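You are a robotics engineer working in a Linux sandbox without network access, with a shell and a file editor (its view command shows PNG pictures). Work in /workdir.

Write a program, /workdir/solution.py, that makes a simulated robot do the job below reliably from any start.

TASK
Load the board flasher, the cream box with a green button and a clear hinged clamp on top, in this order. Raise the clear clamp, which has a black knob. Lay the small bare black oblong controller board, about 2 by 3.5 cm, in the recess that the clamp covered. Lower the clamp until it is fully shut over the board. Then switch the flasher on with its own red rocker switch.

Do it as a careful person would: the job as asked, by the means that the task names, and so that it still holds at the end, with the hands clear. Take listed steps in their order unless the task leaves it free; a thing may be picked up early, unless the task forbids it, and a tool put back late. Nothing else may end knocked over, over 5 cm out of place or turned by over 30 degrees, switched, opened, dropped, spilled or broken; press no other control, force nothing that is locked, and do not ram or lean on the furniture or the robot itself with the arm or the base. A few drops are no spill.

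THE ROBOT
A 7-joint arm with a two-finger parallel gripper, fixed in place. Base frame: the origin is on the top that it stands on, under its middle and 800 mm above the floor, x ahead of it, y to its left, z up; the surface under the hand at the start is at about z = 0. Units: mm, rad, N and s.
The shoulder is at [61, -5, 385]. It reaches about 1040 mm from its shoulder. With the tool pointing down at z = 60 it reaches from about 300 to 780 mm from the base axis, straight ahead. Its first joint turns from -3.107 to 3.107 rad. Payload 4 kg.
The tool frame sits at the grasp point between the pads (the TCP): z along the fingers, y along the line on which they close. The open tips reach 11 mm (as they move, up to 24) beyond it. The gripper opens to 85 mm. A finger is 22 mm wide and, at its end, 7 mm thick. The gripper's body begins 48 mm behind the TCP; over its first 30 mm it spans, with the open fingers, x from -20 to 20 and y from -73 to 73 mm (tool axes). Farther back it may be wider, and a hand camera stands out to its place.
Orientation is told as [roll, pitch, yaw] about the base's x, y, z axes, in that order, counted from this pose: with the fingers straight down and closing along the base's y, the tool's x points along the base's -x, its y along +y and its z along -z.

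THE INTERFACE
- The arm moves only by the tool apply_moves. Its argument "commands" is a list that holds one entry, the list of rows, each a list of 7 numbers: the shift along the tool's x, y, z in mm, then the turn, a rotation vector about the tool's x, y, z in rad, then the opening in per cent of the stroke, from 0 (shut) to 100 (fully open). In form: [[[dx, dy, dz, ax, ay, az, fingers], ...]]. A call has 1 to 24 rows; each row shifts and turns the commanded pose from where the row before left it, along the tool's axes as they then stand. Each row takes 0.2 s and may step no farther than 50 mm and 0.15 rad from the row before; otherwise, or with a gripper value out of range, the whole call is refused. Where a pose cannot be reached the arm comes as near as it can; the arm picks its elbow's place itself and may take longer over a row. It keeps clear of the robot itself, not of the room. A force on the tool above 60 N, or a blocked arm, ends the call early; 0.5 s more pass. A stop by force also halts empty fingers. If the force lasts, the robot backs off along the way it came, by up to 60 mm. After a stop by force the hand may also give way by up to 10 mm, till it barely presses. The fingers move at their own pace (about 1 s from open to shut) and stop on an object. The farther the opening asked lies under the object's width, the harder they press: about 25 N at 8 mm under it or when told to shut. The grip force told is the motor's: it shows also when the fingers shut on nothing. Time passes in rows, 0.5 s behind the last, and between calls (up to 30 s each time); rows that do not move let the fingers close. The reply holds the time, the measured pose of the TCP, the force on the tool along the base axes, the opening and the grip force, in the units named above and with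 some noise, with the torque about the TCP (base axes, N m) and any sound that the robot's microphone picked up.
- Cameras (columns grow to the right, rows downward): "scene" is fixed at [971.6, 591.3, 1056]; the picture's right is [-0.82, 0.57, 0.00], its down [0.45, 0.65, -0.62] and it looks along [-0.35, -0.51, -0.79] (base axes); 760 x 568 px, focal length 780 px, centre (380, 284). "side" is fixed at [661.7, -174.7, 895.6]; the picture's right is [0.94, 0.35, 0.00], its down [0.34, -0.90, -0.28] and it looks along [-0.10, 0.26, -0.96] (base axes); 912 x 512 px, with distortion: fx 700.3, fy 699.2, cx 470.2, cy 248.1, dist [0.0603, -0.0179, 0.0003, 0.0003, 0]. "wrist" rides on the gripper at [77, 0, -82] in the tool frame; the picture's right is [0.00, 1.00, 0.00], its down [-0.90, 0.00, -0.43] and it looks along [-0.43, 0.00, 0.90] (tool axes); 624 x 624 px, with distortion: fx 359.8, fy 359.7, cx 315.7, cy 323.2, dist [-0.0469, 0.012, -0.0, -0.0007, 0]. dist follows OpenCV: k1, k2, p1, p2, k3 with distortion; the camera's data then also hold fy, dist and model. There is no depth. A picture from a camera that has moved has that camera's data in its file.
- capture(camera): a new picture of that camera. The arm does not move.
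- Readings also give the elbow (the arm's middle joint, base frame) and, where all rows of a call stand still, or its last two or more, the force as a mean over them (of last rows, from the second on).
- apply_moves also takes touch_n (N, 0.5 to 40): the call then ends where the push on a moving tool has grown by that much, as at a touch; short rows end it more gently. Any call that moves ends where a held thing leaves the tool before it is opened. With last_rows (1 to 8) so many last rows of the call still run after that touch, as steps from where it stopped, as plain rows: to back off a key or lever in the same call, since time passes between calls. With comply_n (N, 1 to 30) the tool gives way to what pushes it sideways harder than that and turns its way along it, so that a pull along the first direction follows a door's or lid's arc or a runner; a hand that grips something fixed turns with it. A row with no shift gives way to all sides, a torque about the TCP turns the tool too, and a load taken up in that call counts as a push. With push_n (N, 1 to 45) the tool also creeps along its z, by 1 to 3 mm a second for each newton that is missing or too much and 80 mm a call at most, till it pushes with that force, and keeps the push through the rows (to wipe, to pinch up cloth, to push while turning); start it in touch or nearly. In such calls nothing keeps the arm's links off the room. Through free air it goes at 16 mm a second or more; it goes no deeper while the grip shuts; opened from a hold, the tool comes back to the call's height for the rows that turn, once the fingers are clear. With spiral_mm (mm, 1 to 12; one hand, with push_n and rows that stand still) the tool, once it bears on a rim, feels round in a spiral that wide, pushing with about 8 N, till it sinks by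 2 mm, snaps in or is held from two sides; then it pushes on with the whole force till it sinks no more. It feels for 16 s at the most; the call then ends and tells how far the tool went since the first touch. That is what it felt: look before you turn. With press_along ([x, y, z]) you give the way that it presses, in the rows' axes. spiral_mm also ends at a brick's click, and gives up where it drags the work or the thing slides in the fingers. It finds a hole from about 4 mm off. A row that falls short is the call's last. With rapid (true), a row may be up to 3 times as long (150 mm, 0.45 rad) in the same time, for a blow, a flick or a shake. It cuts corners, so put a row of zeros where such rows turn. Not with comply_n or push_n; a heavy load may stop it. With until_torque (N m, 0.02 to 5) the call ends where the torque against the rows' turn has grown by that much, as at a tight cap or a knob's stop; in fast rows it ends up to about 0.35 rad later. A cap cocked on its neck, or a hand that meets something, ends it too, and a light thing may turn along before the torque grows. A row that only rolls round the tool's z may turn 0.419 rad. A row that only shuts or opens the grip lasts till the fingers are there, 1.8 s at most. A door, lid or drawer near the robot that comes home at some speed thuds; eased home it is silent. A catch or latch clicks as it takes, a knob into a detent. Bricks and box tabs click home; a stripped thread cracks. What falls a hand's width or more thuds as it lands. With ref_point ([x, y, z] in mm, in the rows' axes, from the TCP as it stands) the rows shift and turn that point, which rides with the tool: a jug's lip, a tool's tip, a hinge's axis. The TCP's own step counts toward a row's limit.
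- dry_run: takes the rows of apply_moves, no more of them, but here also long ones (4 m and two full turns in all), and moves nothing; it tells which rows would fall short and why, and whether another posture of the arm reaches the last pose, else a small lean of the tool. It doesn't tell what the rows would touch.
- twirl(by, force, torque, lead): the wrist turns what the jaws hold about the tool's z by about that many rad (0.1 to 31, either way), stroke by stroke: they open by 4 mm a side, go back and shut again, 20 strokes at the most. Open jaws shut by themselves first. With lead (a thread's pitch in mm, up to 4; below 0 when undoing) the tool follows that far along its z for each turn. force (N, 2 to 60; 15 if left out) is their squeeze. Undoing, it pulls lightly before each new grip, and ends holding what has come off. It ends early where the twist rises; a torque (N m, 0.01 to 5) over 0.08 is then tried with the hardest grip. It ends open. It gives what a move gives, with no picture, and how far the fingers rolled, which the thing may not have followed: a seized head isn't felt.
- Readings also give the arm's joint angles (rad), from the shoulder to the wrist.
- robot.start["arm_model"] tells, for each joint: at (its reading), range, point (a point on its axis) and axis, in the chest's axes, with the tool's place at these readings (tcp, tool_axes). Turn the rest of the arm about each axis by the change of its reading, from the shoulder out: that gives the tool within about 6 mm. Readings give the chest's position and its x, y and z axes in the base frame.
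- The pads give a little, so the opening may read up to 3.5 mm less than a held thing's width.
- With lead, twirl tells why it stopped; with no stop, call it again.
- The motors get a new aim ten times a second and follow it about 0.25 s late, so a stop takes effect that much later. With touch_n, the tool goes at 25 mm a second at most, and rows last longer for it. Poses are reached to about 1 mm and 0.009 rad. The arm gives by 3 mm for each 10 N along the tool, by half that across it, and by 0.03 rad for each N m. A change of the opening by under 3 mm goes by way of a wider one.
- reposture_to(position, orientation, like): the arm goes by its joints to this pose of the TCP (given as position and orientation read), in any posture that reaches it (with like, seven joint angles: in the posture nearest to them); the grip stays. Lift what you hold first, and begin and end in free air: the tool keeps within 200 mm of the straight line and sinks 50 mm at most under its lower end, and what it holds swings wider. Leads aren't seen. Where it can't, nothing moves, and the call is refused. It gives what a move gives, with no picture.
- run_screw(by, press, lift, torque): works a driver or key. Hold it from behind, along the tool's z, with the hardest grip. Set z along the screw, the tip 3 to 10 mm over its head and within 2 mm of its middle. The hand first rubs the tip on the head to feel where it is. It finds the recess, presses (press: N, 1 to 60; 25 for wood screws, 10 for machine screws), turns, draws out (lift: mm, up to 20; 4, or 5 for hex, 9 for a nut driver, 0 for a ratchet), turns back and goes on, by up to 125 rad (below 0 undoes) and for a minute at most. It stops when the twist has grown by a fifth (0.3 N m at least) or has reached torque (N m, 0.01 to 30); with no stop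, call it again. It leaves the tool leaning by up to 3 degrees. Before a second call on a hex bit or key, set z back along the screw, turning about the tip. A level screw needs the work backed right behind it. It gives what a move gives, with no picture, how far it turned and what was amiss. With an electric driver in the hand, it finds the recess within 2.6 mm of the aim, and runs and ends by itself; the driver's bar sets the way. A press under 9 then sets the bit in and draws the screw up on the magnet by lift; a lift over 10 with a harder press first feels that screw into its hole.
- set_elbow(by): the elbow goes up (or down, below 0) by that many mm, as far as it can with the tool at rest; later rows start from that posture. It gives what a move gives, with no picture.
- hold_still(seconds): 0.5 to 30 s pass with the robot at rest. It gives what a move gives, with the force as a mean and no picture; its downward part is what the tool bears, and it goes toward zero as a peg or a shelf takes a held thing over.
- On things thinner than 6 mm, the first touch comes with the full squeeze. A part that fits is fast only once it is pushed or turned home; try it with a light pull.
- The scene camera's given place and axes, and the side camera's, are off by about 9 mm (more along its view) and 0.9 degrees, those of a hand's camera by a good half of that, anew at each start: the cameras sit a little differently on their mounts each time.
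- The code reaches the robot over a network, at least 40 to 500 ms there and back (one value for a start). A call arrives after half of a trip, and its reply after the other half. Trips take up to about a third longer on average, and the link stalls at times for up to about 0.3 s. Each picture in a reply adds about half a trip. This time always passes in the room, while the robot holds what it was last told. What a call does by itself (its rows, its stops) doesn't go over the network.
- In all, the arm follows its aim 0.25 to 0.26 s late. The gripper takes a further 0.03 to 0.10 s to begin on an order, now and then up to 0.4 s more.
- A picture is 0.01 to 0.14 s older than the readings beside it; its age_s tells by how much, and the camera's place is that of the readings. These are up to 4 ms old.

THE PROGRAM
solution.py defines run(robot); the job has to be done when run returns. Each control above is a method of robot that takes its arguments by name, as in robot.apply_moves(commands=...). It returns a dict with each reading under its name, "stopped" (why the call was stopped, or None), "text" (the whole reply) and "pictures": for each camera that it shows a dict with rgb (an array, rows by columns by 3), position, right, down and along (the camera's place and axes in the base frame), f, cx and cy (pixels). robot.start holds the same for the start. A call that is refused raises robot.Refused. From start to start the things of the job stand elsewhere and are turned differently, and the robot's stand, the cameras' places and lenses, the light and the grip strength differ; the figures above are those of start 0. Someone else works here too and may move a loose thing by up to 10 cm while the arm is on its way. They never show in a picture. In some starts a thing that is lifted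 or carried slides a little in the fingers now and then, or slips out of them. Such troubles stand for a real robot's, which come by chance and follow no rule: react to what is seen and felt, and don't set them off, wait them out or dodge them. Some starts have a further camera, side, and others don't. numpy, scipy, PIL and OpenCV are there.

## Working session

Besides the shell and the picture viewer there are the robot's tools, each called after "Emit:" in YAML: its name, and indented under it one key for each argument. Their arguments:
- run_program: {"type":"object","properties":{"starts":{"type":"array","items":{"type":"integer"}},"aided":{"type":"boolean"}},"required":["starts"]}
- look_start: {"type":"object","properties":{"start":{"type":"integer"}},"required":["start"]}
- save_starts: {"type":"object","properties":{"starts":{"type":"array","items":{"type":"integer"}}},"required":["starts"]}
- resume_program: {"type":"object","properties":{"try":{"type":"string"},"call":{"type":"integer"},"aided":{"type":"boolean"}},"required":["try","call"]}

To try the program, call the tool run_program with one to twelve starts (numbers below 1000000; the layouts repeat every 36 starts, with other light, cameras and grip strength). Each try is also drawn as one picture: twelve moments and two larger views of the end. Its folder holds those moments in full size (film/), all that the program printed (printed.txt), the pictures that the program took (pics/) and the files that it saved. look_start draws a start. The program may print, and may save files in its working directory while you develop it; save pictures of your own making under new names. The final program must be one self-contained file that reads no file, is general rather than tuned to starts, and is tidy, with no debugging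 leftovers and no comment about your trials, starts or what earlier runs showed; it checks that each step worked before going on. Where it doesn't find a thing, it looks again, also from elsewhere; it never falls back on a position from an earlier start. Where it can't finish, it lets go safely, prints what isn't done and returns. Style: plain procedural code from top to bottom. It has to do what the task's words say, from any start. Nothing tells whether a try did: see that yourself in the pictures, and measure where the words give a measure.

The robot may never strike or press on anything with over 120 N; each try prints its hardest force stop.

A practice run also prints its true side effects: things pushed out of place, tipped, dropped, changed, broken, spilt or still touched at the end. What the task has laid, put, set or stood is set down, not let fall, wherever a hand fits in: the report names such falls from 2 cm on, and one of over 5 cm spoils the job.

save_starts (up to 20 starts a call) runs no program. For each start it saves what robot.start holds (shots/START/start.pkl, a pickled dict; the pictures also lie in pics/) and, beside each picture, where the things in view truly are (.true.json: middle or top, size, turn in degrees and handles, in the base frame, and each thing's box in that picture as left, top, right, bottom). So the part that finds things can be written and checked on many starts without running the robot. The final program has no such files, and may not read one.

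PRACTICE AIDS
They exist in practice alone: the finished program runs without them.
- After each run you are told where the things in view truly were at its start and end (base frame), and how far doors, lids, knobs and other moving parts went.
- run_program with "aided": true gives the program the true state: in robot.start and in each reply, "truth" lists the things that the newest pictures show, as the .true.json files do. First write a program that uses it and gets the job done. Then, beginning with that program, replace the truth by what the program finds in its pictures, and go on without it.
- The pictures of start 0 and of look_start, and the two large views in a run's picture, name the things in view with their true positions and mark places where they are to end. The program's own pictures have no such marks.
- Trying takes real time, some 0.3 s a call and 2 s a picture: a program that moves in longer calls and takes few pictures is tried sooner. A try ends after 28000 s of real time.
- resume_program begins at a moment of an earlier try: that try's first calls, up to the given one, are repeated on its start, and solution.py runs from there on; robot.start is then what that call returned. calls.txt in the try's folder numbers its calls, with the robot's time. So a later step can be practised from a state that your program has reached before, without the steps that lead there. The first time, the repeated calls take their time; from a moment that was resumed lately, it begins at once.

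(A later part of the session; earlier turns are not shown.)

```bash
cd /workdir/dev && ls && cat mk.sh && cat p1_head.py && cat p3_move.py
```

```text
devwrap.py
e20.py
e21.py
e22.py
e23.py
e24.py
e25.py
e26.py
ed.py
gr.py
gs.sh
kin.py
lib0.py
lib1.py
lib2.py
m0.png
m1.png
m2.png
m21.npy
mk.sh
mont.py
p1_head.py
p2_see.py
p3_move.py
p4_main.py
pr.sh
pr2.sh
rl.sh
sets.pkl
sm.sh
t1.py
t10.py
t11.py
t12.py
t13.py
t14.py
t15.py
t16.py
t17.py
t18.py
t19.py
t2.py
t20.py
t21.py
t22.py
t23.py
t24.py
t25.py
t26.py
t27.py
t28.py
t29.py
t3.py
t30.py
t31.py
t32.py
t4.py
t5.py
t6.py
t7.py
t8.py
t9.py
truth.py
v1
v2
v3
v4
vis0.py
x1.py
x2.py
x3.py
x4.py
x5.py
x6.py
x7.py
x8.py
x9.py
z.png
z2.png
#!/bin/bash
cd /workdir/dev; cat p1_head.py p2_see.py p3_move.py p4_main.py $EXTRA > ../solution.py; [ "$1" = clean ] || cat devwrap.py >> ../solution.py; python3 -m py_compile ../solution.py && rm -rf ../__pycache__
"""Load the board flasher: raise the clamp, seat the controller board, shut the clamp, switch on.

Lengths are in mm. A pose is a pair (position, rotation matrix) in the base frame.
Flasher frame: the origin is on the bench under the middle of the recess, Y points to the hinge, Z up.
Board frame: the origin is in the middle of its printed face, Y points to the USB socket, Z out of the face.
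"""
import collections
import contextlib
import functools
import itertools

import cv2
import numpy as np
from scipy.ndimage import gaussian_filter, map_coordinates
from scipy.optimize import least_squares
from scipy.spatial.transform import Rotation

# The flasher, in its own frame.
TOP_Z = 45.3
RIM_Z = 48.3
CASE_MIDDLE = np.array([20.0, -5.0, 0.0])
BUTTON = np.array([55.0, -20.0, 50.0])
HINGE = np.array([0.0, 42.0, 56.3])
KNOB_FROM_HINGE = np.array([0.0, -71.0, 15.0])
KNOB_RADIUS = 7.0
CLAMP_OPEN = np.radians(105)
ROCKER_TOP = np.array([-23.5, -77.0, 31.0])
DISPLAY = np.array([28.0, -70.0, 22.0])
BODY_BOXES = [((-42, -72, -20), (82, 62, 44)), ((-36, -80, -20), (-11, -70, 39)), ((42, -32, 0), (68, -8, 56)),
              ((-28, 34, 0), (28, 50, 64)), ((-5, -37, 0), (5, -27, 54))]
CLAMP_BOXES = [((-22, -83, -6), (22, 0, 6)), ((-10, -81, 0), (10, -61, 25)), ((-9, -51, -12), (9, -33, 0))]

# The board.
BOARD_WIDTH = 17.8
BOARD_LENGTH = 33.0
BOARD_THICKNESS = 1.6
ENTRY_TILT = 0.07
SEAT = np.array([0.0, 0.0, TOP_Z + BOARD_THICKNESS])

# Where the board can be held: how far along it, how the fingers are turned to it, and how wide it is there.
Hold = collections.namedtuple("Hold", "along yaw width")
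SOCKET = Hold(12.25, 0.0, 8.8)
SOCKET_HOLDS = [SOCKET, Hold(12.25, np.pi, 8.8), Hold(13.4, np.pi / 2, 7.5), Hold(13.4, -np.pi / 2, 7.5)]
EDGE_HOLDS = [Hold(12.25, 0.0, BOARD_WIDTH), Hold(12.25, np.pi, BOARD_WIDTH),
              Hold(-10.0, np.pi, BOARD_WIDTH), Hold(-10.0, 0.0, BOARD_WIDTH),
              Hold(0.0, np.pi / 2, BOARD_LENGTH), Hold(0.0, -np.pi / 2, BOARD_LENGTH)]

# The hand and the arm.
TIP = 23.2
FINGER_HALF_WIDTH = 11.0
FINGER_THICKNESS = 7.0
STROKE = 85.0
CAMERA_IN_TOOL = np.array([77.0, 0.0, -82.0])
CAMERA_TILT = 0.445
PITCHES = np.arange(-0.6, 0.33, 0.02)
DOWN = np.diag([-1.0, 1.0, -1.0])
EX, EY, EZ = np.eye(3)
ORIGIN = np.zeros(3), np.eye(3)

state = {}


class Setback(Exception):
    """A step did not work out."""


# ---------------------------------------------------------------- geometry

def turn(vector):
    return Rotation.from_rotvec(vector).as_matrix()


def turn_vector(matrix):
    return Rotation.from_matrix(matrix).as_rotvec()


def wrap(angle):
    return (angle + np.pi) % (2 * np.pi) - np.pi


def heading(vector):
    return np.arctan2(vector[1], vector[0])


def to_base(pose, points):
    return pose[0] + np.asarray(points, float) @ pose[1].T


def to_local(pose, points):
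    return (np.asarray(points, float) - pose[0]) @ pose[1]


def compose(outer, inner):
    return to_base(outer, inner[0]), outer[1] @ inner[1]


def inverse(pose):
    return -pose[0] @ pose[1], pose[1].T


def turned(frame, yaw):
    return frame[0], frame[1] @ turn(yaw * EZ)


def levelled(frame):
    return frame[0], turn(heading(frame[1][:, 0]) * EZ)


def grid(xs, ys, z):
    x, y = np.meshgrid(xs, ys)
    return np.stack([x, y, np.full(x.shape, float(z))], axis=-1)


def knob_point(angle):
    """The middle of the knob in the flasher's frame, with the clamp raised by that angle."""
    return HINGE + turn(-angle * EX) @ KNOB_FROM_HINGE


# ---------------------------------------------------------------- cameras

def make_view(picture, tool, opening):
    """A picture with its camera's data; the tool's pose is given for the wrist camera and None for a fixed one."""
    rgb = np.ascontiguousarray(picture["rgb"], dtype=np.uint8)
    axes = np.array([picture["right"], picture["down"], picture["along"]], float).T
    return {
        "rgb": rgb,
        "grey": cv2.cvtColor(rgb, cv2.COLOR_RGB2GRAY).astype(float),
        "white": rgb.min(axis=2).astype(float),
        "pose": (np.array(picture["position"], float), Rotation.from_matrix(axes).as_matrix()),
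        "focal": np.array([picture["f"], picture.get("fy", picture["f"])], float),
        "centre": np.array([picture["cx"], picture["cy"]], float) - 0.5,
        "dist": np.array(picture.get("dist", np.zeros(5)), float),
        "tool": tool,
        "opening": opening,
    }


def camera_pose(view, mount=None):
    """The camera's pose, corrected for the way the wrist camera sits on its mount."""
    if view["tool"] is None:
        return view["pose"]
    mount = state["mount"] if mount is None else mount
    position, axes = compose(view["pose"], (mount[:3], turn(mount[3:])))
    return position + state["camera_shift"], axes


def project(view, points):
    local = to_local(camera_pose(view), points)
    flat = np.clip(local[..., :2] / np.maximum(local[..., 2:], 1.0), -1.5, 1.5)
    x, y = flat[..., 0], flat[..., 1]
    k1, k2, p1, p2, k3 = view["dist"]
    r2 = x * x + y * y
    gain = 1 + r2 * (k1 + r2 * (k2 + r2 * k3))
    bent = np.stack([x * gain + 2 * p1 * x * y + p2 * (r2 + 2 * x * x),
                     y * gain + p1 * (r2 + 2 * y * y) + 2 * p2 * x * y], axis=-1)
    return bent * view["focal"] + view["centre"]


def sight_lines(view, pixels):
    """Unit vectors through these pixels, in the camera's axes."""
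    bent = (np.asarray(pixels, float).reshape(-1, 1, 2) - view["centre"]) / view["focal"]
    flat = cv2.undistortPoints(bent, np.eye(3), view["dist"]).reshape(-1, 2)
    lines = np.c_[flat, np.ones(len(flat))]
    return lines / np.linalg.norm(lines, axis=1, keepdims=True)


def on_level(view, pixels, z):
    origin, axes = camera_pose(view)
    lines = sight_lines(view, pixels) @ axes.T
    return origin + lines * ((z - origin[2]) / np.minimum(lines[:, 2:], -0.05))


def in_picture(view, pixels):
    height, width = view["grey"].shape
    return np.all((pixels > 1) & (pixels < [width - 2, height - 2]), axis=-1)


def behind_fingers(view, points):
    """Which of these points the fingers hide from the wrist camera."""
    rays = to_local(view["tool"], points) - CAMERA_IN_TOOL
    inner, tip = view["opening"] / 2, TIP - 12 * (view["opening"] / STROKE) ** 2
    hidden = np.zeros(len(points), bool)
    for x in np.linspace(-FINGER_HALF_WIDTH - 1, FINGER_HALF_WIDTH + 1, 9):
        share = (CAMERA_IN_TOOL[0] - x) / np.maximum(-rays[:, 0], 1.0)
        _, y, z = (CAMERA_IN_TOOL + share[:, None] * rays).T
        thickness = FINGER_THICKNESS + 1.5 + np.clip(-0.7 * z, 0, 15)
        hidden |= (share < 1.02) & (z < tip + 1.5) & (np.abs(y) > inner - 1.2) & (np.abs(y) < inner + thickness)
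    return hidden


def sample(image, pixels):
    return map_coordinates(image, [pixels[..., 1], pixels[..., 0]], order=1, mode="nearest")


def pixel_size(view, point):
    return np.linalg.norm(camera_pose(view)[0] - point) / view["focal"][0]


def ray_gaps(pair, mount):
    """For matched features of two views: by how many pixels the rays miss, and at what height they meet."""
    view_a, view_b, lines_a, lines_b = pair
    (origin_a, axes_a), (origin_b, axes_b) = camera_pose(view_a, mount), camera_pose(view_b, mount)
    a, b, base = lines_a @ axes_a.T, lines_b @ axes_b.T, origin_b - origin_a
    normal = np.cross(a, b)
    sine = np.linalg.norm(normal, axis=1) + 1e-9
    normal /= sine[:, None]
    range_a = np.sum(np.cross(base, b) * normal, axis=1) / sine
    range_b = np.sum(np.cross(base, a) * normal, axis=1) / sine
    return normal @ base / np.hypot(range_a, range_b) * view_a["focal"][0], origin_a[2] + a[:, 2] * range_a


def calibrate_mount(views):
    """Find how the wrist camera sits on its mount from the bench's texture in several views."""
    sift = cv2.SIFT_create(2000, contrastThreshold=0.015, enable_precise_upscale=True)
    for view in views:
        if "features" not in view:
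            points, descriptors = sift.detectAndCompute(view["grey"].astype(np.uint8), None)
            view["features"] = sight_lines(view, [p.pt for p in points]), descriptors
    pairs = []
    for view_a, view_b in itertools.combinations(views, 2):
        (lines_a, marks_a), (lines_b, marks_b) = view_a["features"], view_b["features"]
        matches = [(m.queryIdx, m.trainIdx) for m, runner_up in cv2.BFMatcher().knnMatch(marks_a, marks_b, k=2)
                   if m.distance < 0.75 * runner_up.distance]
        if len(matches) < 20:
            continue
        a, b = np.array(matches).T
        gaps, heights = ray_gaps((view_a, view_b, lines_a[a], lines_b[b]), state["mount"])
        likely = np.flatnonzero((np.abs(gaps) < 30) & (np.abs(heights - 20) < 80))
        if len(likely) >= 20:
            likely = likely[::len(likely) // 250 + 1]
            pairs.append((view_a, view_b, lines_a[a[likely]], lines_b[b[likely]]))
    if len(pairs) < 3:
        return False
    mount = state["mount"]
    for tolerance in (5.0, 1.0, 0.3):
        fit = least_squares(lambda m: np.concatenate([ray_gaps(pair, m)[0] for pair in pairs]), mount,
                            loss="cauchy", f_scale=tolerance, x_scale=[1, 1, 1, 0.003, 0.003, 0.003])
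        mount = fit.x
    if np.median(np.abs(fit.fun)) > 0.6:
        return False
    state["mount"] = mount
    state["camera_shift"] = np.mean([to_base(view["tool"], CAMERA_IN_TOOL) - view["pose"][0] for view in views], axis=0)
    return True


# ---------------------------------------------------------------- moving

def begin(robot):
    model = robot.start["arm_model"]
    joints = np.array(model["point"], float)
    state.update(robot=robot, reply=robot.start, mount=np.zeros(6), camera_shift=np.zeros(3), opening=STROKE,
                 flasher=None, clamp=0.0, board=None, home=None, held=None, tried=[])
    state["command"] = tool_pose()
    state["shoulder"] = np.array(robot.start["chest position"]) + joints[1]
    state["wrist_to_tcp"] = np.linalg.norm(joints[5] - model["tcp"])
    state["span"] = np.linalg.norm(joints[3] - joints[1]) + np.linalg.norm(joints[5] - joints[3]) - 9


def tool_pose():
    reply = state["reply"]
    return np.array(reply["position"], float), Rotation.from_euler("xyz", reply["orientation"]).as_matrix() @ DOWN


def grip_width():
    return state["reply"]["grip_width"]


def shifted(pose, shift):
    return pose[0] + shift, pose[1]


def placed(point, axes, tool_point):
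    """The tool pose with these axes that brings a point of the tool to the given one."""
    return point - axes @ tool_point, axes


def in_reach(pose):
    return np.linalg.norm(pose[0] - state["wrist_to_tcp"] * pose[1][:, 2] - state["shoulder"]) < state["span"]


def azimuth(point):
    return heading(point - state["shoulder"])


def twist_of(pose):
    """How far the wrist is wound in this pose: 0 with the camera on the side away from the robot."""
    return wrap(yaw_and_lean(pose[1])[0] - np.pi - azimuth(pose[0]))


def move(poses, opening=None, step=40.0, rest=1, **options):
    """Go through these tool poses in straight lines. Gives why the move was stopped, or None."""
    if opening is not None:
        state["opening"] = opening
    fingers = float(np.clip(100 * state["opening"] / STROKE, 0, 100))
    position, axes = state["command"]
    rows = []
    for goal, goal_axes in poses:
        spin = turn_vector(axes.T @ goal_axes)
        count = int(max(1, np.ceil(np.linalg.norm(goal - position) / step), np.ceil(np.linalg.norm(spin) / 0.13)))
        for _ in range(count):
            rows.append([*map(float, (goal - position) @ axes / count), *map(float, spin / count), fingers])
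            axes = axes @ turn(spin / count)
        position = goal
    rows += [[0.0] * 6 + [fingers]] * rest
    for first in range(0, len(rows), 24):
        state["reply"] = state["robot"].apply_moves(commands=[rows[first:first + 24]], **options)
        stopped = state["reply"]["stopped"] or ("out of reach" in state["reply"]["text"] and "the arm fell short")
        if stopped:
            state["command"] = tool_pose()
            return stopped
    state["command"] = position, axes
    return None


def glide(poses, opening=None, step=40.0, **options):
    """A move that is expected to meet nothing."""
    stopped = move(poses, opening, step, **options)
    if stopped:
        raise Setback(stopped)


def sneak(pose):
    """A slow move among things, which ends at once if it meets one."""
    glide([pose], step=8.0, rest=2, touch_n=8)


def feel(shift, newtons):
    """Creep along this shift until the tool is pushed back. Tells whether it was."""
    return bool(move([shifted(state["command"], shift)], step=1.5, rest=0, touch_n=newtons))


def rise(height):
    glide([shifted(state["command"], height * EZ)], step=20.0)


def set_fingers(opening):
    move([], opening, rest=3)


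def leaning(yaw, lean):
    """Tool axes for a yaw (0: camera towards -x) and a lean given as a level rotation vector."""
    return turn(lean) @ turn(yaw * EZ) @ DOWN


def yaw_and_lean(axes):
    pivot = np.cross(-EZ, axes[:, 2])
    lean = pivot * np.arcsin(np.linalg.norm(pivot)) / max(np.linalg.norm(pivot), 1e-9)
    return heading((turn(-lean) @ axes @ DOWN)[:, 0]), lean


def outward_lean(point, angle):
    return angle * turn(azimuth(point) * EZ) @ -EY


def hand_pose(frame, point, tool_point, pitch, roll):
    """The tool pose that brings a point of the tool to a point of the frame.

    The fingers close along the frame's X, with the camera on its -Y side. Pitch leans the hand to +Y, roll to +X.
    """
    axes = frame[1] @ turn(roll * EY) @ turn(-pitch * EX) @ leaning(np.pi / 2, np.zeros(3))
    return placed(to_base(frame, point), axes, tool_point)


def choose_lean(plan, pitches, wanted, roll_weight=3.0, rolls=np.arange(-0.6, 0.61, 0.02)):
    """The (pitch, roll) nearest the wanted pitch for which the planned pose is in reach."""
    for pitch, roll in sorted(itertools.product(pitches, rolls),
                              key=lambda lean: np.hypot(lean[0] - wanted, roll_weight * lean[1])):
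        if in_reach(plan(pitch, roll)):
            return pitch, roll
    raise Setback("the place is out of reach")


@functools.cache
def hand_outline(opening):
    """Points on the fingers, their links, the gripper's body and the camera, in the tool frame."""
    half = opening / 2
    depths, xs, ys = np.transpose([(-110, 42, 42), (-85, 32, 52 + 0.4 * half), (-65, 20, 64 + 0.2 * half),
                                   (-28, 15, half + 30), (0, 11, half + 9), (TIP, 11, half + 8)])
    spread = np.linspace(-1, 1, 9)
    hand = [grid(np.interp(z, depths, xs) * spread, np.interp(z, depths, ys) * spread, z)
            for z in np.linspace(-110, TIP, 18)]
    camera = [CAMERA_IN_TOOL + grid(24 * spread, 26 * spread, z) for z in (-10, 0, 10)]
    return np.reshape(hand + camera, (-1, 3))


def clear_of_flasher(pose, opening):
    """Whether the hand keeps off the case, the rocker, the green button and the clamp in this pose."""
    def inside(points, boxes):
        return any(np.any(np.all((low < points) & (points < high), axis=1)) for low, high in boxes)

    hand = to_local(state["flasher"], to_base(pose, hand_outline(round(opening))))
    return not inside(hand, BODY_BOXES) and not inside(to_local((HINGE, turn(-state["clamp"] * EX)), hand), CLAMP_BOXES)


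def fits(pose, opening):
    return in_reach(pose) and clear_of_flasher(pose, opening)


def route(start, goal, low):
    """The corners of the way between two points. A low way to or from the recess keeps round the raised clamp."""
    if low:
        near, far = sorted(to_local(state["flasher"], [start, goal])[:, :2], key=np.linalg.norm)
        if np.linalg.norm(near) < 60 < np.linalg.norm(far) and far[1] > 0:
            return np.array([start, to_base(state["flasher"], [np.sign(far[0]) * 110, -10, 0]), goal])
    return np.array([start, goal])


def clear_height():
    """How high the hand passes over everything. It keeps no higher than needed, as a lamp hangs over the bench."""
    return 175.0 if state["clamp"] > 0.05 else 130.0


def least_height(point, low):
    """How high the hand has to cross at that point: over everything, or just over the bench and the flasher's case."""
    if low:
        return np.interp(np.linalg.norm(to_local(state["flasher"], point)[:2] - CASE_MIDDLE[:2]), [140, 200], [100, 62])
    return clear_height()


def crossing(goal, low):
    """Poses from above the hand to above the goal, turning the way the wrist allows and leaning as the reach needs."""
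    start, start_axes = state["command"]
    start_lean, goal_lean = yaw_and_lean(start_axes)[1], yaw_and_lean(goal[1])[1]
    joints = state["reply"]["joint angles"]
    wound = joints[6] + joints[4] * np.cos(joints[5])
    start_twist, goal_twist = wound + wrap(twist_of(state["command"]) - wound), twist_of(goal)
    corners = route(start, goal[0], low)
    along = np.r_[0, np.cumsum(np.linalg.norm(np.diff(corners[:, :2], axis=0), axis=1) + 1e-6)]
    count = int(max(1, np.ceil(abs(goal_twist - start_twist) / 0.115), np.ceil(along[-1] / 35)))
    poses = []
    for share in np.linspace(0, 1, count + 1):
        position = np.array([np.interp(share * along[-1], along, values) for values in corners.T])
        position[2] = max(position[2], least_height(position, low))
        yaw = np.pi + azimuth(position) + start_twist + share * (goal_twist - start_twist)
        lean = start_lean + share * (goal_lean - start_lean)
        for extra in np.arange(0, 0.6, 0.02):
            pose = position, leaning(yaw, lean + outward_lean(position, extra))
            if in_reach(pose):
                break
        poses.append(pose)
    return poses


def travel(goal, opening=None, low=False):
    """Rise, cross to above the goal and go down to it. The low way is taken only if it keeps off the flasher."""
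    width = grip_width() if opening is None else opening
    low = low and all(clear_of_flasher(pose, width) for pose in crossing(goal, low))
    glide(crossing(goal, low) + [goal], opening, rest=2)
    line_up(TIP * EZ, 1.1)


def line_up(point, tolerance):
    """The arm settles a little off each aim, so aim anew until this point of the tool is where it was sent."""
    goal = state["command"]
    for attempt in range(30):
        now = tool_pose()
        miss = to_base(now, point) - to_base(goal, point)
        spin = turn_vector(now[1] @ goal[1].T)
        across = abs(miss @ goal[1][:, 1]) + abs(spin[2]) * BOARD_LENGTH / 2
        if max(across, 0.5 * np.linalg.norm(miss)) < tolerance + 0.01 * attempt:
            return
        state["command"] = placed(to_base(goal, point) + 0.65 * miss, turn(0.5 * spin) @ goal[1], point)
        glide([goal], rest=2)


def straighten_arm():
    """Bring the arm to its plain posture, high over the bench, with the elbow up and the wrist unwound."""
    rise(max(0.0, 280 - state["command"][0][2]))
    bearing = float(azimuth(state["command"][0]))
    place = state["shoulder"] * [1, 1, 0] + turn(bearing * EZ) @ [500, 0, 300]
    state["reply"] = state["robot"].reposture_to(position=place.tolist(), orientation=[0, 0, wrap(bearing + np.pi)],
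                                                 like=[bearing, 0.5, 0, 1.6, 0, 1.0, 0])
    state["command"] = tool_pose()


def capture(camera="wrist"):
    picture = state["robot"].capture(camera=camera)["pictures"][camera]
    return make_view(picture, tool_pose() if camera == "wrist" else None, grip_width())


def look_at(target, distance, twist=0.0, lean=CAMERA_TILT):
    """A wrist picture of the target. At twist 0 the camera rides on the side away from the robot."""
    sight = np.array([-np.sin(CAMERA_TILT), 0, np.cos(CAMERA_TILT)])
    for angle in np.arange(lean, 1.0, 0.02):
        axes = leaning(np.pi + azimuth(target) + twist, outward_lean(target, angle))
        pose = placed(target, axes, CAMERA_IN_TOOL + distance * sight)
        if in_reach(pose):
            break
    travel(pose, None if state["held"] else STROKE)
    return capture()
```

```bash
cd /workdir/dev && cat p4_main.py
```

```text
# ---------------------------------------------------------------- finding things

def bench_views():
    """Pictures of the bench, each with the place it is of: by the fixed cameras, then by the wrist's from all over."""
    cameras = [camera for camera in state["robot"].start["pictures"] if camera != "wrist"]
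    views = [capture(camera) for camera in cameras]
    middle = on_level(views[0], views[0]["centre"], 0)[0] if state["flasher"] is None else state["flasher"][0]
    spots = [state["shoulder"] * [1, 1, 0] + reach * turn((azimuth(middle) + bearing) * EZ) @ EX
             for reach, bearing in ((480, 0), (480, 0.5), (720, 0.35), (720, 0), (720, -0.35), (480, -0.5))]
    for view in views:
        yield view, spots[0], 400
    for spot in spots:
        yield look_at(spot, 340, 0, 0.3), spot, 240


def locate_flasher(views, guess):
    """The flasher's exact pose in these wrist views, or None if they don't show it well."""
    for score, pose in itertools.chain([(1.0, guess)], map(spot_flasher, views)):
        if score > 0.4:
            pose, share = fit_flasher(views, (np.r_[pose[0][:2], guess[0][2]], pose[1]), case_walls(), (6, 3, 1.5))
            if share > 0.55:
                return pose
    return None


def locate_recess(views):
    """Sharpen the flasher's pose on the frame round the recess."""
    pose, share = fit_flasher(views, state["flasher"], nest_walls(), (1.5, 1))
    if share > 0.3:
        state["flasher"] = pose


def inspect_flasher(guess, stances):
    """Look at the flasher from several sides and note its pose and the clamp's angle. Tells whether it was there."""
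    views = [look_at(to_base(guess, [10, -5, TOP_Z]), *stance) for stance in stances]
    if not state["mount"].any() and not calibrate_mount(views):
        return False
    flasher = locate_flasher(views, guess)
    if flasher is not None:
        state["flasher"], state["clamp"] = flasher, clamp_angle(views, flasher)[0]
    return flasher is not None


def find_flasher():
    stances = [(270, 1.2, 0.15), (300, 0, 0.44), (270, -1.2, 0.15)]
    if state["flasher"] is not None and inspect_flasher(state["flasher"], stances):
        return
    if not state["mount"].any():
        stances = [(220, 1.3, 0.15), (300, 0, 0.44), (220, 0, 0.75), (190, 0, 0.44), (220, -1.3, 0.15)]
    for view, _, _ in bench_views():
        score, guess = spot_flasher(view)
        if score > 0.4 and inspect_flasher(guess, stances):
            return
    raise Setback("the flasher was not found")


def approach(plan, opening=None, low=False):
    """Go to the planned pose by the flasher, until a picture from there shows the flasher where it was."""
    for attempt in range(3):
        travel(plan(), opening, low and attempt == 0)
        view = capture()
        seen, share = fit_flasher([view], state["flasher"], case_walls(), (5, 2.5, 1.5))
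        shift, spin = compose(inverse(state["flasher"]), seen)
        if share > 0.45 and np.linalg.norm(shift) < 2.5 and abs(heading(spin[:, 0])) < 0.04:
            return view
        find_flasher()
    raise Setback("the flasher could not be made out from near")


def board_near(view, point, radius, levels, least_likeness=0.65):
    """The board's pose if this wrist view shows it near the point and on one of the levels, else None."""
    score, pose = max((spot_boards(view, z, point, radius, 1)[0] for z in levels), key=lambda found: found[0])
    if score > 0.6:
        pose, likeness = fit_board([view], pose, (4, 0.2))
        if likeness > least_likeness:
            return pose
    return None


def over_case(point):
    return bool(np.all(np.abs(to_local(state["flasher"], point) - CASE_MIDDLE)[:2] < [60, 65]))


def find_board():
    """Look for the board where it last was, then all over the bench. Gives its level pose and whether it is face up."""
    def places():
        if state["board"] is not None:
            yield state["board"]
        for view, spot, radius in bench_views():
            yield from (pose[0] for score, pose in spot_boards(view, 7.0, spot, radius, 3) if score > 0.66)

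    for place in places():
        for lean, least_likeness in ((0.2, 0.78), (0.7, 0.65)):
            view = look_at(place, 290, 0, lean)
            board = board_near(view, place, 140, (7.0, 27.0, SEAT[2]), least_likeness)
            if board is not None:
                pixel = project(view, board[0])
                lowest = SEAT[2] if over_case(on_level(view, pixel, SEAT[2])[0]) else BOARD_THICKNESS
                state["board"] = on_level(view, pixel, max(board[0][2], lowest))[0]
                level = levelled((state["board"], board[1]))
                state["home"] = state["home"] or level
                return level, shows_socket(view, board)
    raise Setback("the board was not found")


# ---------------------------------------------------------------- the clamp

def knob_path(first, last):
    """Tool poses that carry the pinched knob from one angle of the clamp to another.

    They run a little under the knob's arc where the clamp stands upright, so that the loose flasher stays put.
    """
    def plan(angle, pinch):
        return functools.partial(hand_pose, state["flasher"], knob_point(angle) - 1.2 * np.sin(angle) * EZ, pinch)

    pitches = np.arange(-0.7, 0.5, 0.02)
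    roll = max((choose_lean(plan(angle, TIP * EZ), pitches, 0, 2.0)[1] for angle in (first, last)), key=abs)
    open_pitch = choose_lean(plan(max(first, last), TIP * EZ), pitches, 0, rolls=[roll])[0]
    pinch = np.array([np.clip(2.5 - 10 * open_pitch, 2.5, 5.5), 0, TIP - 4.5])
    poses = []
    for angle in np.linspace(first, last, 2 + int(abs(last - first) / 0.085)):
        pitch = choose_lean(plan(angle, pinch), np.arange(-0.7, 0.5, 0.005), 0, rolls=[roll])[0]
        if angle - pitch < 2.12 or not poses:
            poses.append(plan(angle, pinch)(pitch, roll))
    return poses


def swing_clamp(angle):
    """Pinch the knob, lead the clamp along its arc to that angle, let go and look at the result."""
    approach(lambda: shifted(knob_path(state["clamp"], angle)[0], 30 * EZ), 30)
    path = knob_path(state["clamp"], angle)
    state["clamp"] = max(state["clamp"], angle)
    sneak(path[0])
    set_fingers(0)
    if abs(grip_width() - 2 * KNOB_RADIUS) < 3.5:
        stopped = move(path[1:])
        if angle == 0 and not stopped:
            feel(-4 * EZ, 4)
    set_fingers(28)
    rise(35)
    find_flasher()


def clamp_is_up():
    """The more the hand has to lean to the hinge over the recess, the farther the clamp must be open."""
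    return state["clamp"] > np.clip(1.52 + 0.8 * seat_pitch(), 1.3, 1.7)


def raise_clamp(attempt):
    find_flasher()
    if not clamp_is_up():
        swing_clamp(CLAMP_OPEN)
    if not clamp_is_up():
        raise Setback("the clamp is not up")


def lower_clamp(attempt):
    """Shut the clamp. If it keeps standing off, the board is in its way and is laid anew."""
    if attempt % 3 == 2:
        raise_clamp(0)
        seat_board(0)
    elif attempt:
        find_flasher()
    swing_clamp(0)
    if state["clamp"] > np.radians(0.7):
        raise Setback("the clamp is not shut")


# ---------------------------------------------------------------- the board

def low_corner(pitch):
    """The middle of the fingertips' lowest edge, in the tool frame."""
    return np.array([-FINGER_HALF_WIDTH if pitch > 0 else FINGER_HALF_WIDTH, 0, TIP])


def grip_pose(board, hold, pitch, roll):
    """The tool pose with the fingertips on both sides of that hold, level with the board's face."""
    frame = turned((to_base(board, hold.along * EY), board[1]), hold.yaw)
    return hand_pose(frame, (3.75 if pitch > 0 else -3.75) * EY, low_corner(pitch), pitch, roll)


def seat_pitch():
    """How the hand has to lean to the board in order to reach the recess with it."""
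    entering = compose(state["flasher"], (SEAT + 5 * EZ, turn(ENTRY_TILT * EX)))
    return choose_lean(functools.partial(grip_pose, entering, SOCKET), PITCHES + ENTRY_TILT, -0.07)[0]


def board_in_hand(view, gripped):
    """The held board's pose in the tool frame, starting from how it was gripped."""
    if abs(grip_width() - SOCKET.width) > 2.5:
        raise Setback("the fingers do not hold the board's socket")
    board, likeness = fit_board([view], compose(view["tool"], gripped), (0.05, 0.015))
    if likeness < 0.5:
        raise Setback("the board sits askew in the fingers")
    return compose(inverse(view["tool"]), board)


def take(board, face_up, grip, width):
    """Look at the board from close by, feel down to it, pinch it with a light downward push and lift it.

    The grip is the tool's pose in the board's frame. Gives the pose in which the board lay.
    """
    travel(shifted(compose(board, grip), 35 * EZ), width + 5, low=True)
    view = capture()
    seen, likeness = fit_board([view], board_near(view, board[0], 50, [board[0][2]]) or board, (4, 0.2))
    if likeness < 0.65 or np.linalg.norm(seen[0] - board[0]) > 12:
        raise Setback("the board is no longer where it was")
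    tilted = face_up and seen[1][2, 2] < np.cos(0.06) and in_reach(compose(seen, grip))
    board = seen if tilted else levelled(seen)
    sneak(shifted(compose(board, grip), 11 * EZ))
    line_up(TIP * EZ, 0.7)
    if feel(-18 * EZ, 3):
        for opening in (width + 5, 0):
            move([], opening, rest=3, push_n=4, press_along=(-EZ @ state["command"][1]).tolist())
        state["command"] = tool_pose()
    else:
        set_fingers(0)
    state["held"] = compose(inverse(tool_pose()), board)
    rise(25)
    if grip_width() < 4:
        raise Setback("the board is not in the fingers")
    state["tried"].clear()
    return board


def release(gap):
    set_fingers(grip_width() + gap)
    state["held"], state["board"] = None, to_base(tool_pose(), TIP * EZ)
    glide([shifted(state["command"], 8 * EZ), shifted(state["command"], 40 * EZ)], step=16.0)


def set_down(pose):
    """Carry the board to that pose of the tool and let go once it bears on something."""
    travel(shifted(pose, 12 * EZ), low=True)
    feel(-24 * EZ, 3)
    release(10)


def pick_board(board, lean):
    """Take the board by its socket. Gives its pose in the tool frame."""
    take(board, True, grip_pose(ORIGIN, SOCKET, *lean), SOCKET.width)
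    lying = state["held"]
    gap = to_local(lying, low_corner(lean[0]))[2] - 0.45
    gripped = (lying[0] + gap * lying[1][:, 2]) * [1, 0, 1], lying[1]
    board_in_hand(capture(), gripped)
    return gripped


def entry_pose(held, gap):
    """The tool pose that holds the board that far over the rim, its free end low and a little short of its place.

    Also gives how far the hand can go down from there with the fingers off the rim and the board off the floor.
    """
    signs = np.array(list(itertools.product((-1, 1), (-1, 1), (1,))))
    tips = signs * [FINGER_HALF_WIDTH, SOCKET.width / 2 + FINGER_THICKNESS + 2, TIP]
    corners = to_base(held, signs * [BOARD_WIDTH / 2, BOARD_LENGTH / 2, -BOARD_THICKNESS])

    def plan(pitch, roll):
        axes = hand_pose(ORIGIN, np.zeros(3), np.zeros(3), pitch, roll)[1]
        axes = turn((np.pi / 2 - heading(axes @ held[1][:, 1])) * EZ) @ axes
        depth = -((np.vstack([tips, corners]) - held[0]) @ axes.T)[:, 2].min()
        return compose(state["flasher"], placed(np.array([0, 1.2, RIM_Z + gap + depth]), axes, held[0]))

    level_pitch = np.arctan2(held[1][0, 2], -held[1][2, 2])
    pose = plan(*choose_lean(plan, np.arange(-0.7, 0.34, 0.01), level_pitch - ENTRY_TILT))
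    hand = compose(inverse(state["flasher"]), pose)
    lowest_tip, lowest_corner = to_base(hand, tips)[:, 2].min(), to_base(hand, corners)[:, 2].min()
    return pose, min(lowest_tip - RIM_Z - 1.0, lowest_corner - TOP_Z - 0.3)


def lay_board(gripped):
    """Carry the board to the recess, dip its free end in, slide it home and let go."""
    view = approach(lambda: entry_pose(gripped, 25)[0], low=True)
    locate_recess([view])
    sneak(entry_pose(board_in_hand(view, gripped), 6)[0])
    view = capture()
    locate_recess([view])
    held = board_in_hand(view, gripped)
    pose, depth = entry_pose(held, 1.0)
    sneak(pose)
    line_up(held[0], 0.2)
    feel((pose[0][2] - depth - tool_pose()[0][2]) * EZ, 3)
    move([shifted(state["command"], -2.2 * state["flasher"][1][:, 1])], step=0.8)
    release(5)


def board_on_flasher():
    """The board's pose in the flasher's frame, from two views over the recess."""
    position, axes = state["command"]
    sideways = state["flasher"][1][:, 0]
    views = [capture()]
    glide([(position + 60 * np.sign(sideways @ (state["shoulder"] - position)) * sideways, axes)])
    views.append(capture())
    glide([(position, axes)])
    locate_recess(views)
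    board = board_near(views[0], to_base(state["flasher"], SEAT), 45, [SEAT[2] + 1])
    if board is None:
        raise Setback("the board is not at the recess")
    return compose(inverse(state["flasher"]), fit_board(views, board, (4, 0.4))[0])


def is_seated(board):
    """A board with its socket, an end or a side on the rim is tilted; one that lies across the rim is high."""
    (x, y, z), (side_tilt, end_tilt, _) = board[0], board[1][:, 2]
    return (np.hypot(x, y) < 1.5 and z < SEAT[2] + 2 and board[1][1, 1] > 0.99
            and abs(side_tilt) < 0.07 and -0.022 < end_tilt < 0.04)


def spare_grips(board, holds):
    """For each hold, the least leaning grip that fits where the board lies, with its width."""
    leans = sorted(itertools.product(np.arange(-0.57, 0.6, 0.06), np.arange(-0.12, 0.13, 0.06)),
                   key=lambda lean: np.hypot(lean[0] - 0.1, 4 * lean[1]))
    found = []
    for hold in holds:
        for lean in leans:
            pose = grip_pose(board, hold, *lean)
            if all(fits(shifted(pose, height * EZ), hold.width + 5) for height in (0, 20, 40)):
                found.append((grip_pose(ORIGIN, hold, *lean), hold.width))
                break
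    return found


def clear_spot(board):
    """A frame on a bare patch between the flasher and where the board first lay; its Y points to the robot."""
    middle = to_base(state["flasher"], CASE_MIDDLE)
    bearing = heading(state["home"][0] - middle)
    spots = [middle + turn((bearing + aside) * EZ) @ [distance, 0, 0]
             for distance in range(155, 250, 10) for aside in np.arange(-0.42, 0.43, 0.06)]
    view = look_at(np.mean(spots, axis=0), 320, 0, 0.2)
    spot = min(spots, key=lambda spot: roughness(view, spot, board))
    return spot, turn((azimuth(spot) + np.pi / 2) * EZ)


def shift_board(board, face_up, grip, width, next_grip):
    """Move the board to a bare patch, turned so that the next grip will fit there."""
    def suits(pose):
        return fits(pose, width + 12) and in_reach(shifted(pose, 60 * EZ)) and abs(twist_of(pose)) < 2.75

    spot = clear_spot(board)
    places = [turned(spot, yaw) for yaw in sorted(np.arange(-3, 3.1, 0.2), key=abs)]
    place = max(places, key=lambda place: (suits(compose(place, grip)), suits(compose(place, next_grip))))
    take(board, face_up, grip, width)
    set_down(compose(place, grip))


def turn_over(grip):
    """Take the board with a slanting hand, roll the hand half round and stand the board so that it tips on its back."""
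    straighten_arm()
    board, face_up = find_board()
    toward_robot = -np.cos(heading(board[1][:, 1]) - azimuth(board[0]))
    if not face_up and toward_robot > 0.8 and fits(compose(board, grip), BOARD_WIDTH + 5):
        board = take(board, face_up, grip, BOARD_WIDTH)
        set_down(hand_pose(turned(board, np.pi), [0, 10, 26], low_corner(1.0), -0.72, 0))


def put_right(board, face_up, grip, width):
    """Bring a board that is hard to take into the open, and face up."""
    if face_up:
        shift_board(board, face_up, grip, width, grip_pose(ORIGIN, SOCKET, seat_pitch(), 0))
    else:
        slanting = hand_pose(ORIGIN, 11 * EY, low_corner(1.0), 1.0, 0)
        shift_board(board, face_up, grip, width, slanting)
        turn_over(slanting)


def seat_board(attempt):
    """Lay the board in the recess, having taken it at the lean that the hand will need there.

    A board that lies face down or in a tight place, or that keeps being missed, is put right first.
    """
    if attempt:
        raise_clamp(attempt)
    board, face_up = find_board()
    misses = sum(np.linalg.norm(place - board[0]) < 8 for place in state["tried"])
    state["tried"].append(board[0])
    lean = choose_lean(functools.partial(grip_pose, board, SOCKET), PITCHES + ENTRY_TILT, seat_pitch())
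    overhangs = over_case(board[0]) and not over_case(to_base(board, 15 * EY))
    by_socket = face_up and not overhangs
    plain_tries = 2 if by_socket and clear_of_flasher(grip_pose(board, SOCKET, *lean), SOCKET.width + 5) else 0
    if misses >= plain_tries:
        grips = spare_grips(board, SOCKET_HOLDS + EDGE_HOLDS if by_socket else EDGE_HOLDS)
        if grips:
            put_right(board, face_up, *grips[(misses - plain_tries) % len(grips)])
            raise Setback("the board had to be put right first")
    if not face_up:
        raise Setback("the board lies face down where the fingers cannot get at it")
    lay_board(pick_board(board, lean))
    if not is_seated(board_on_flasher()):
        raise Setback("the board does not lie flat in the recess")


# ---------------------------------------------------------------- the rocker

def switch_on(attempt):
    """Press the rocker's upper half in with the edge of the shut fingertips, until the display lights."""
    def plan(pitch, roll):
        spot = ROCKER_TOP + [0, -7, max(0.0, 20 * pitch - 4)]
        return hand_pose(state["flasher"], spot, np.array([-FINGER_HALF_WIDTH, 0, TIP]), pitch, roll)

    def ready():
        return plan(*choose_lean(plan, PITCHES, -0.1, 0.8))

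    if attempt:
        find_flasher()
    view = approach(lambda: shifted(ready(), 60 * EZ), STROKE)
    if not display_is_lit(view, state["flasher"]):
        set_fingers(0)
        glide([shifted(ready(), 25 * EZ)], step=20.0)
        sneak(ready())
        feel((12.5 + attempt) * state["flasher"][1][:, 1], 8)
        glide([ready(), shifted(ready(), 60 * EZ)], step=20.0)
        set_fingers(STROKE)
        if not display_is_lit(capture(), state["flasher"]):
            raise Setback("the display is dark")


# ---------------------------------------------------------------- the job

def let_go():
    """Put the board back where it first lay if it is held, open the fingers and lift the hand clear."""
    if state["held"] and grip_width() > 4:
        with contextlib.suppress(Setback):
            set_down(compose(state["home"], inverse(state["held"])))
    if state["held"]:
        state["held"], state["board"] = None, np.r_[tool_pose()[0][:2], 7.0]
    set_fingers(max(state["opening"], grip_width() + 5))
    move([shifted(state["command"], max(0.0, clear_height() - state["command"][0][2]) * EZ)], step=20.0)
    joints = state["reply"]["joint angles"]
    if abs(joints[4]) > 1.3 or joints[5] < 0.2:
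        with contextlib.suppress(Setback, state["robot"].Refused):
            straighten_arm()


def persist(step):
    """Try a step until it has worked, starting anew with an empty hand after each setback."""
    for attempt in range(24):
        try:
            step(attempt)
            return True
        except (Setback, state["robot"].Refused) as setback:
            print("Setback:", setback)
            let_go()
    return False


def run(robot):
    begin(robot)
    steps = [("raising the clamp", raise_clamp), ("laying the board in the recess", seat_board),
             ("shutting the clamp", lower_clamp), ("switching the flasher on", switch_on)]
    for index, (_, step) in enumerate(steps):
        if not persist(step):
            print("Not done:", ", ".join(name for name, _ in steps[index:]))
            return
    let_go()
    print("The board is clamped in the flasher and the flasher is on.")
```

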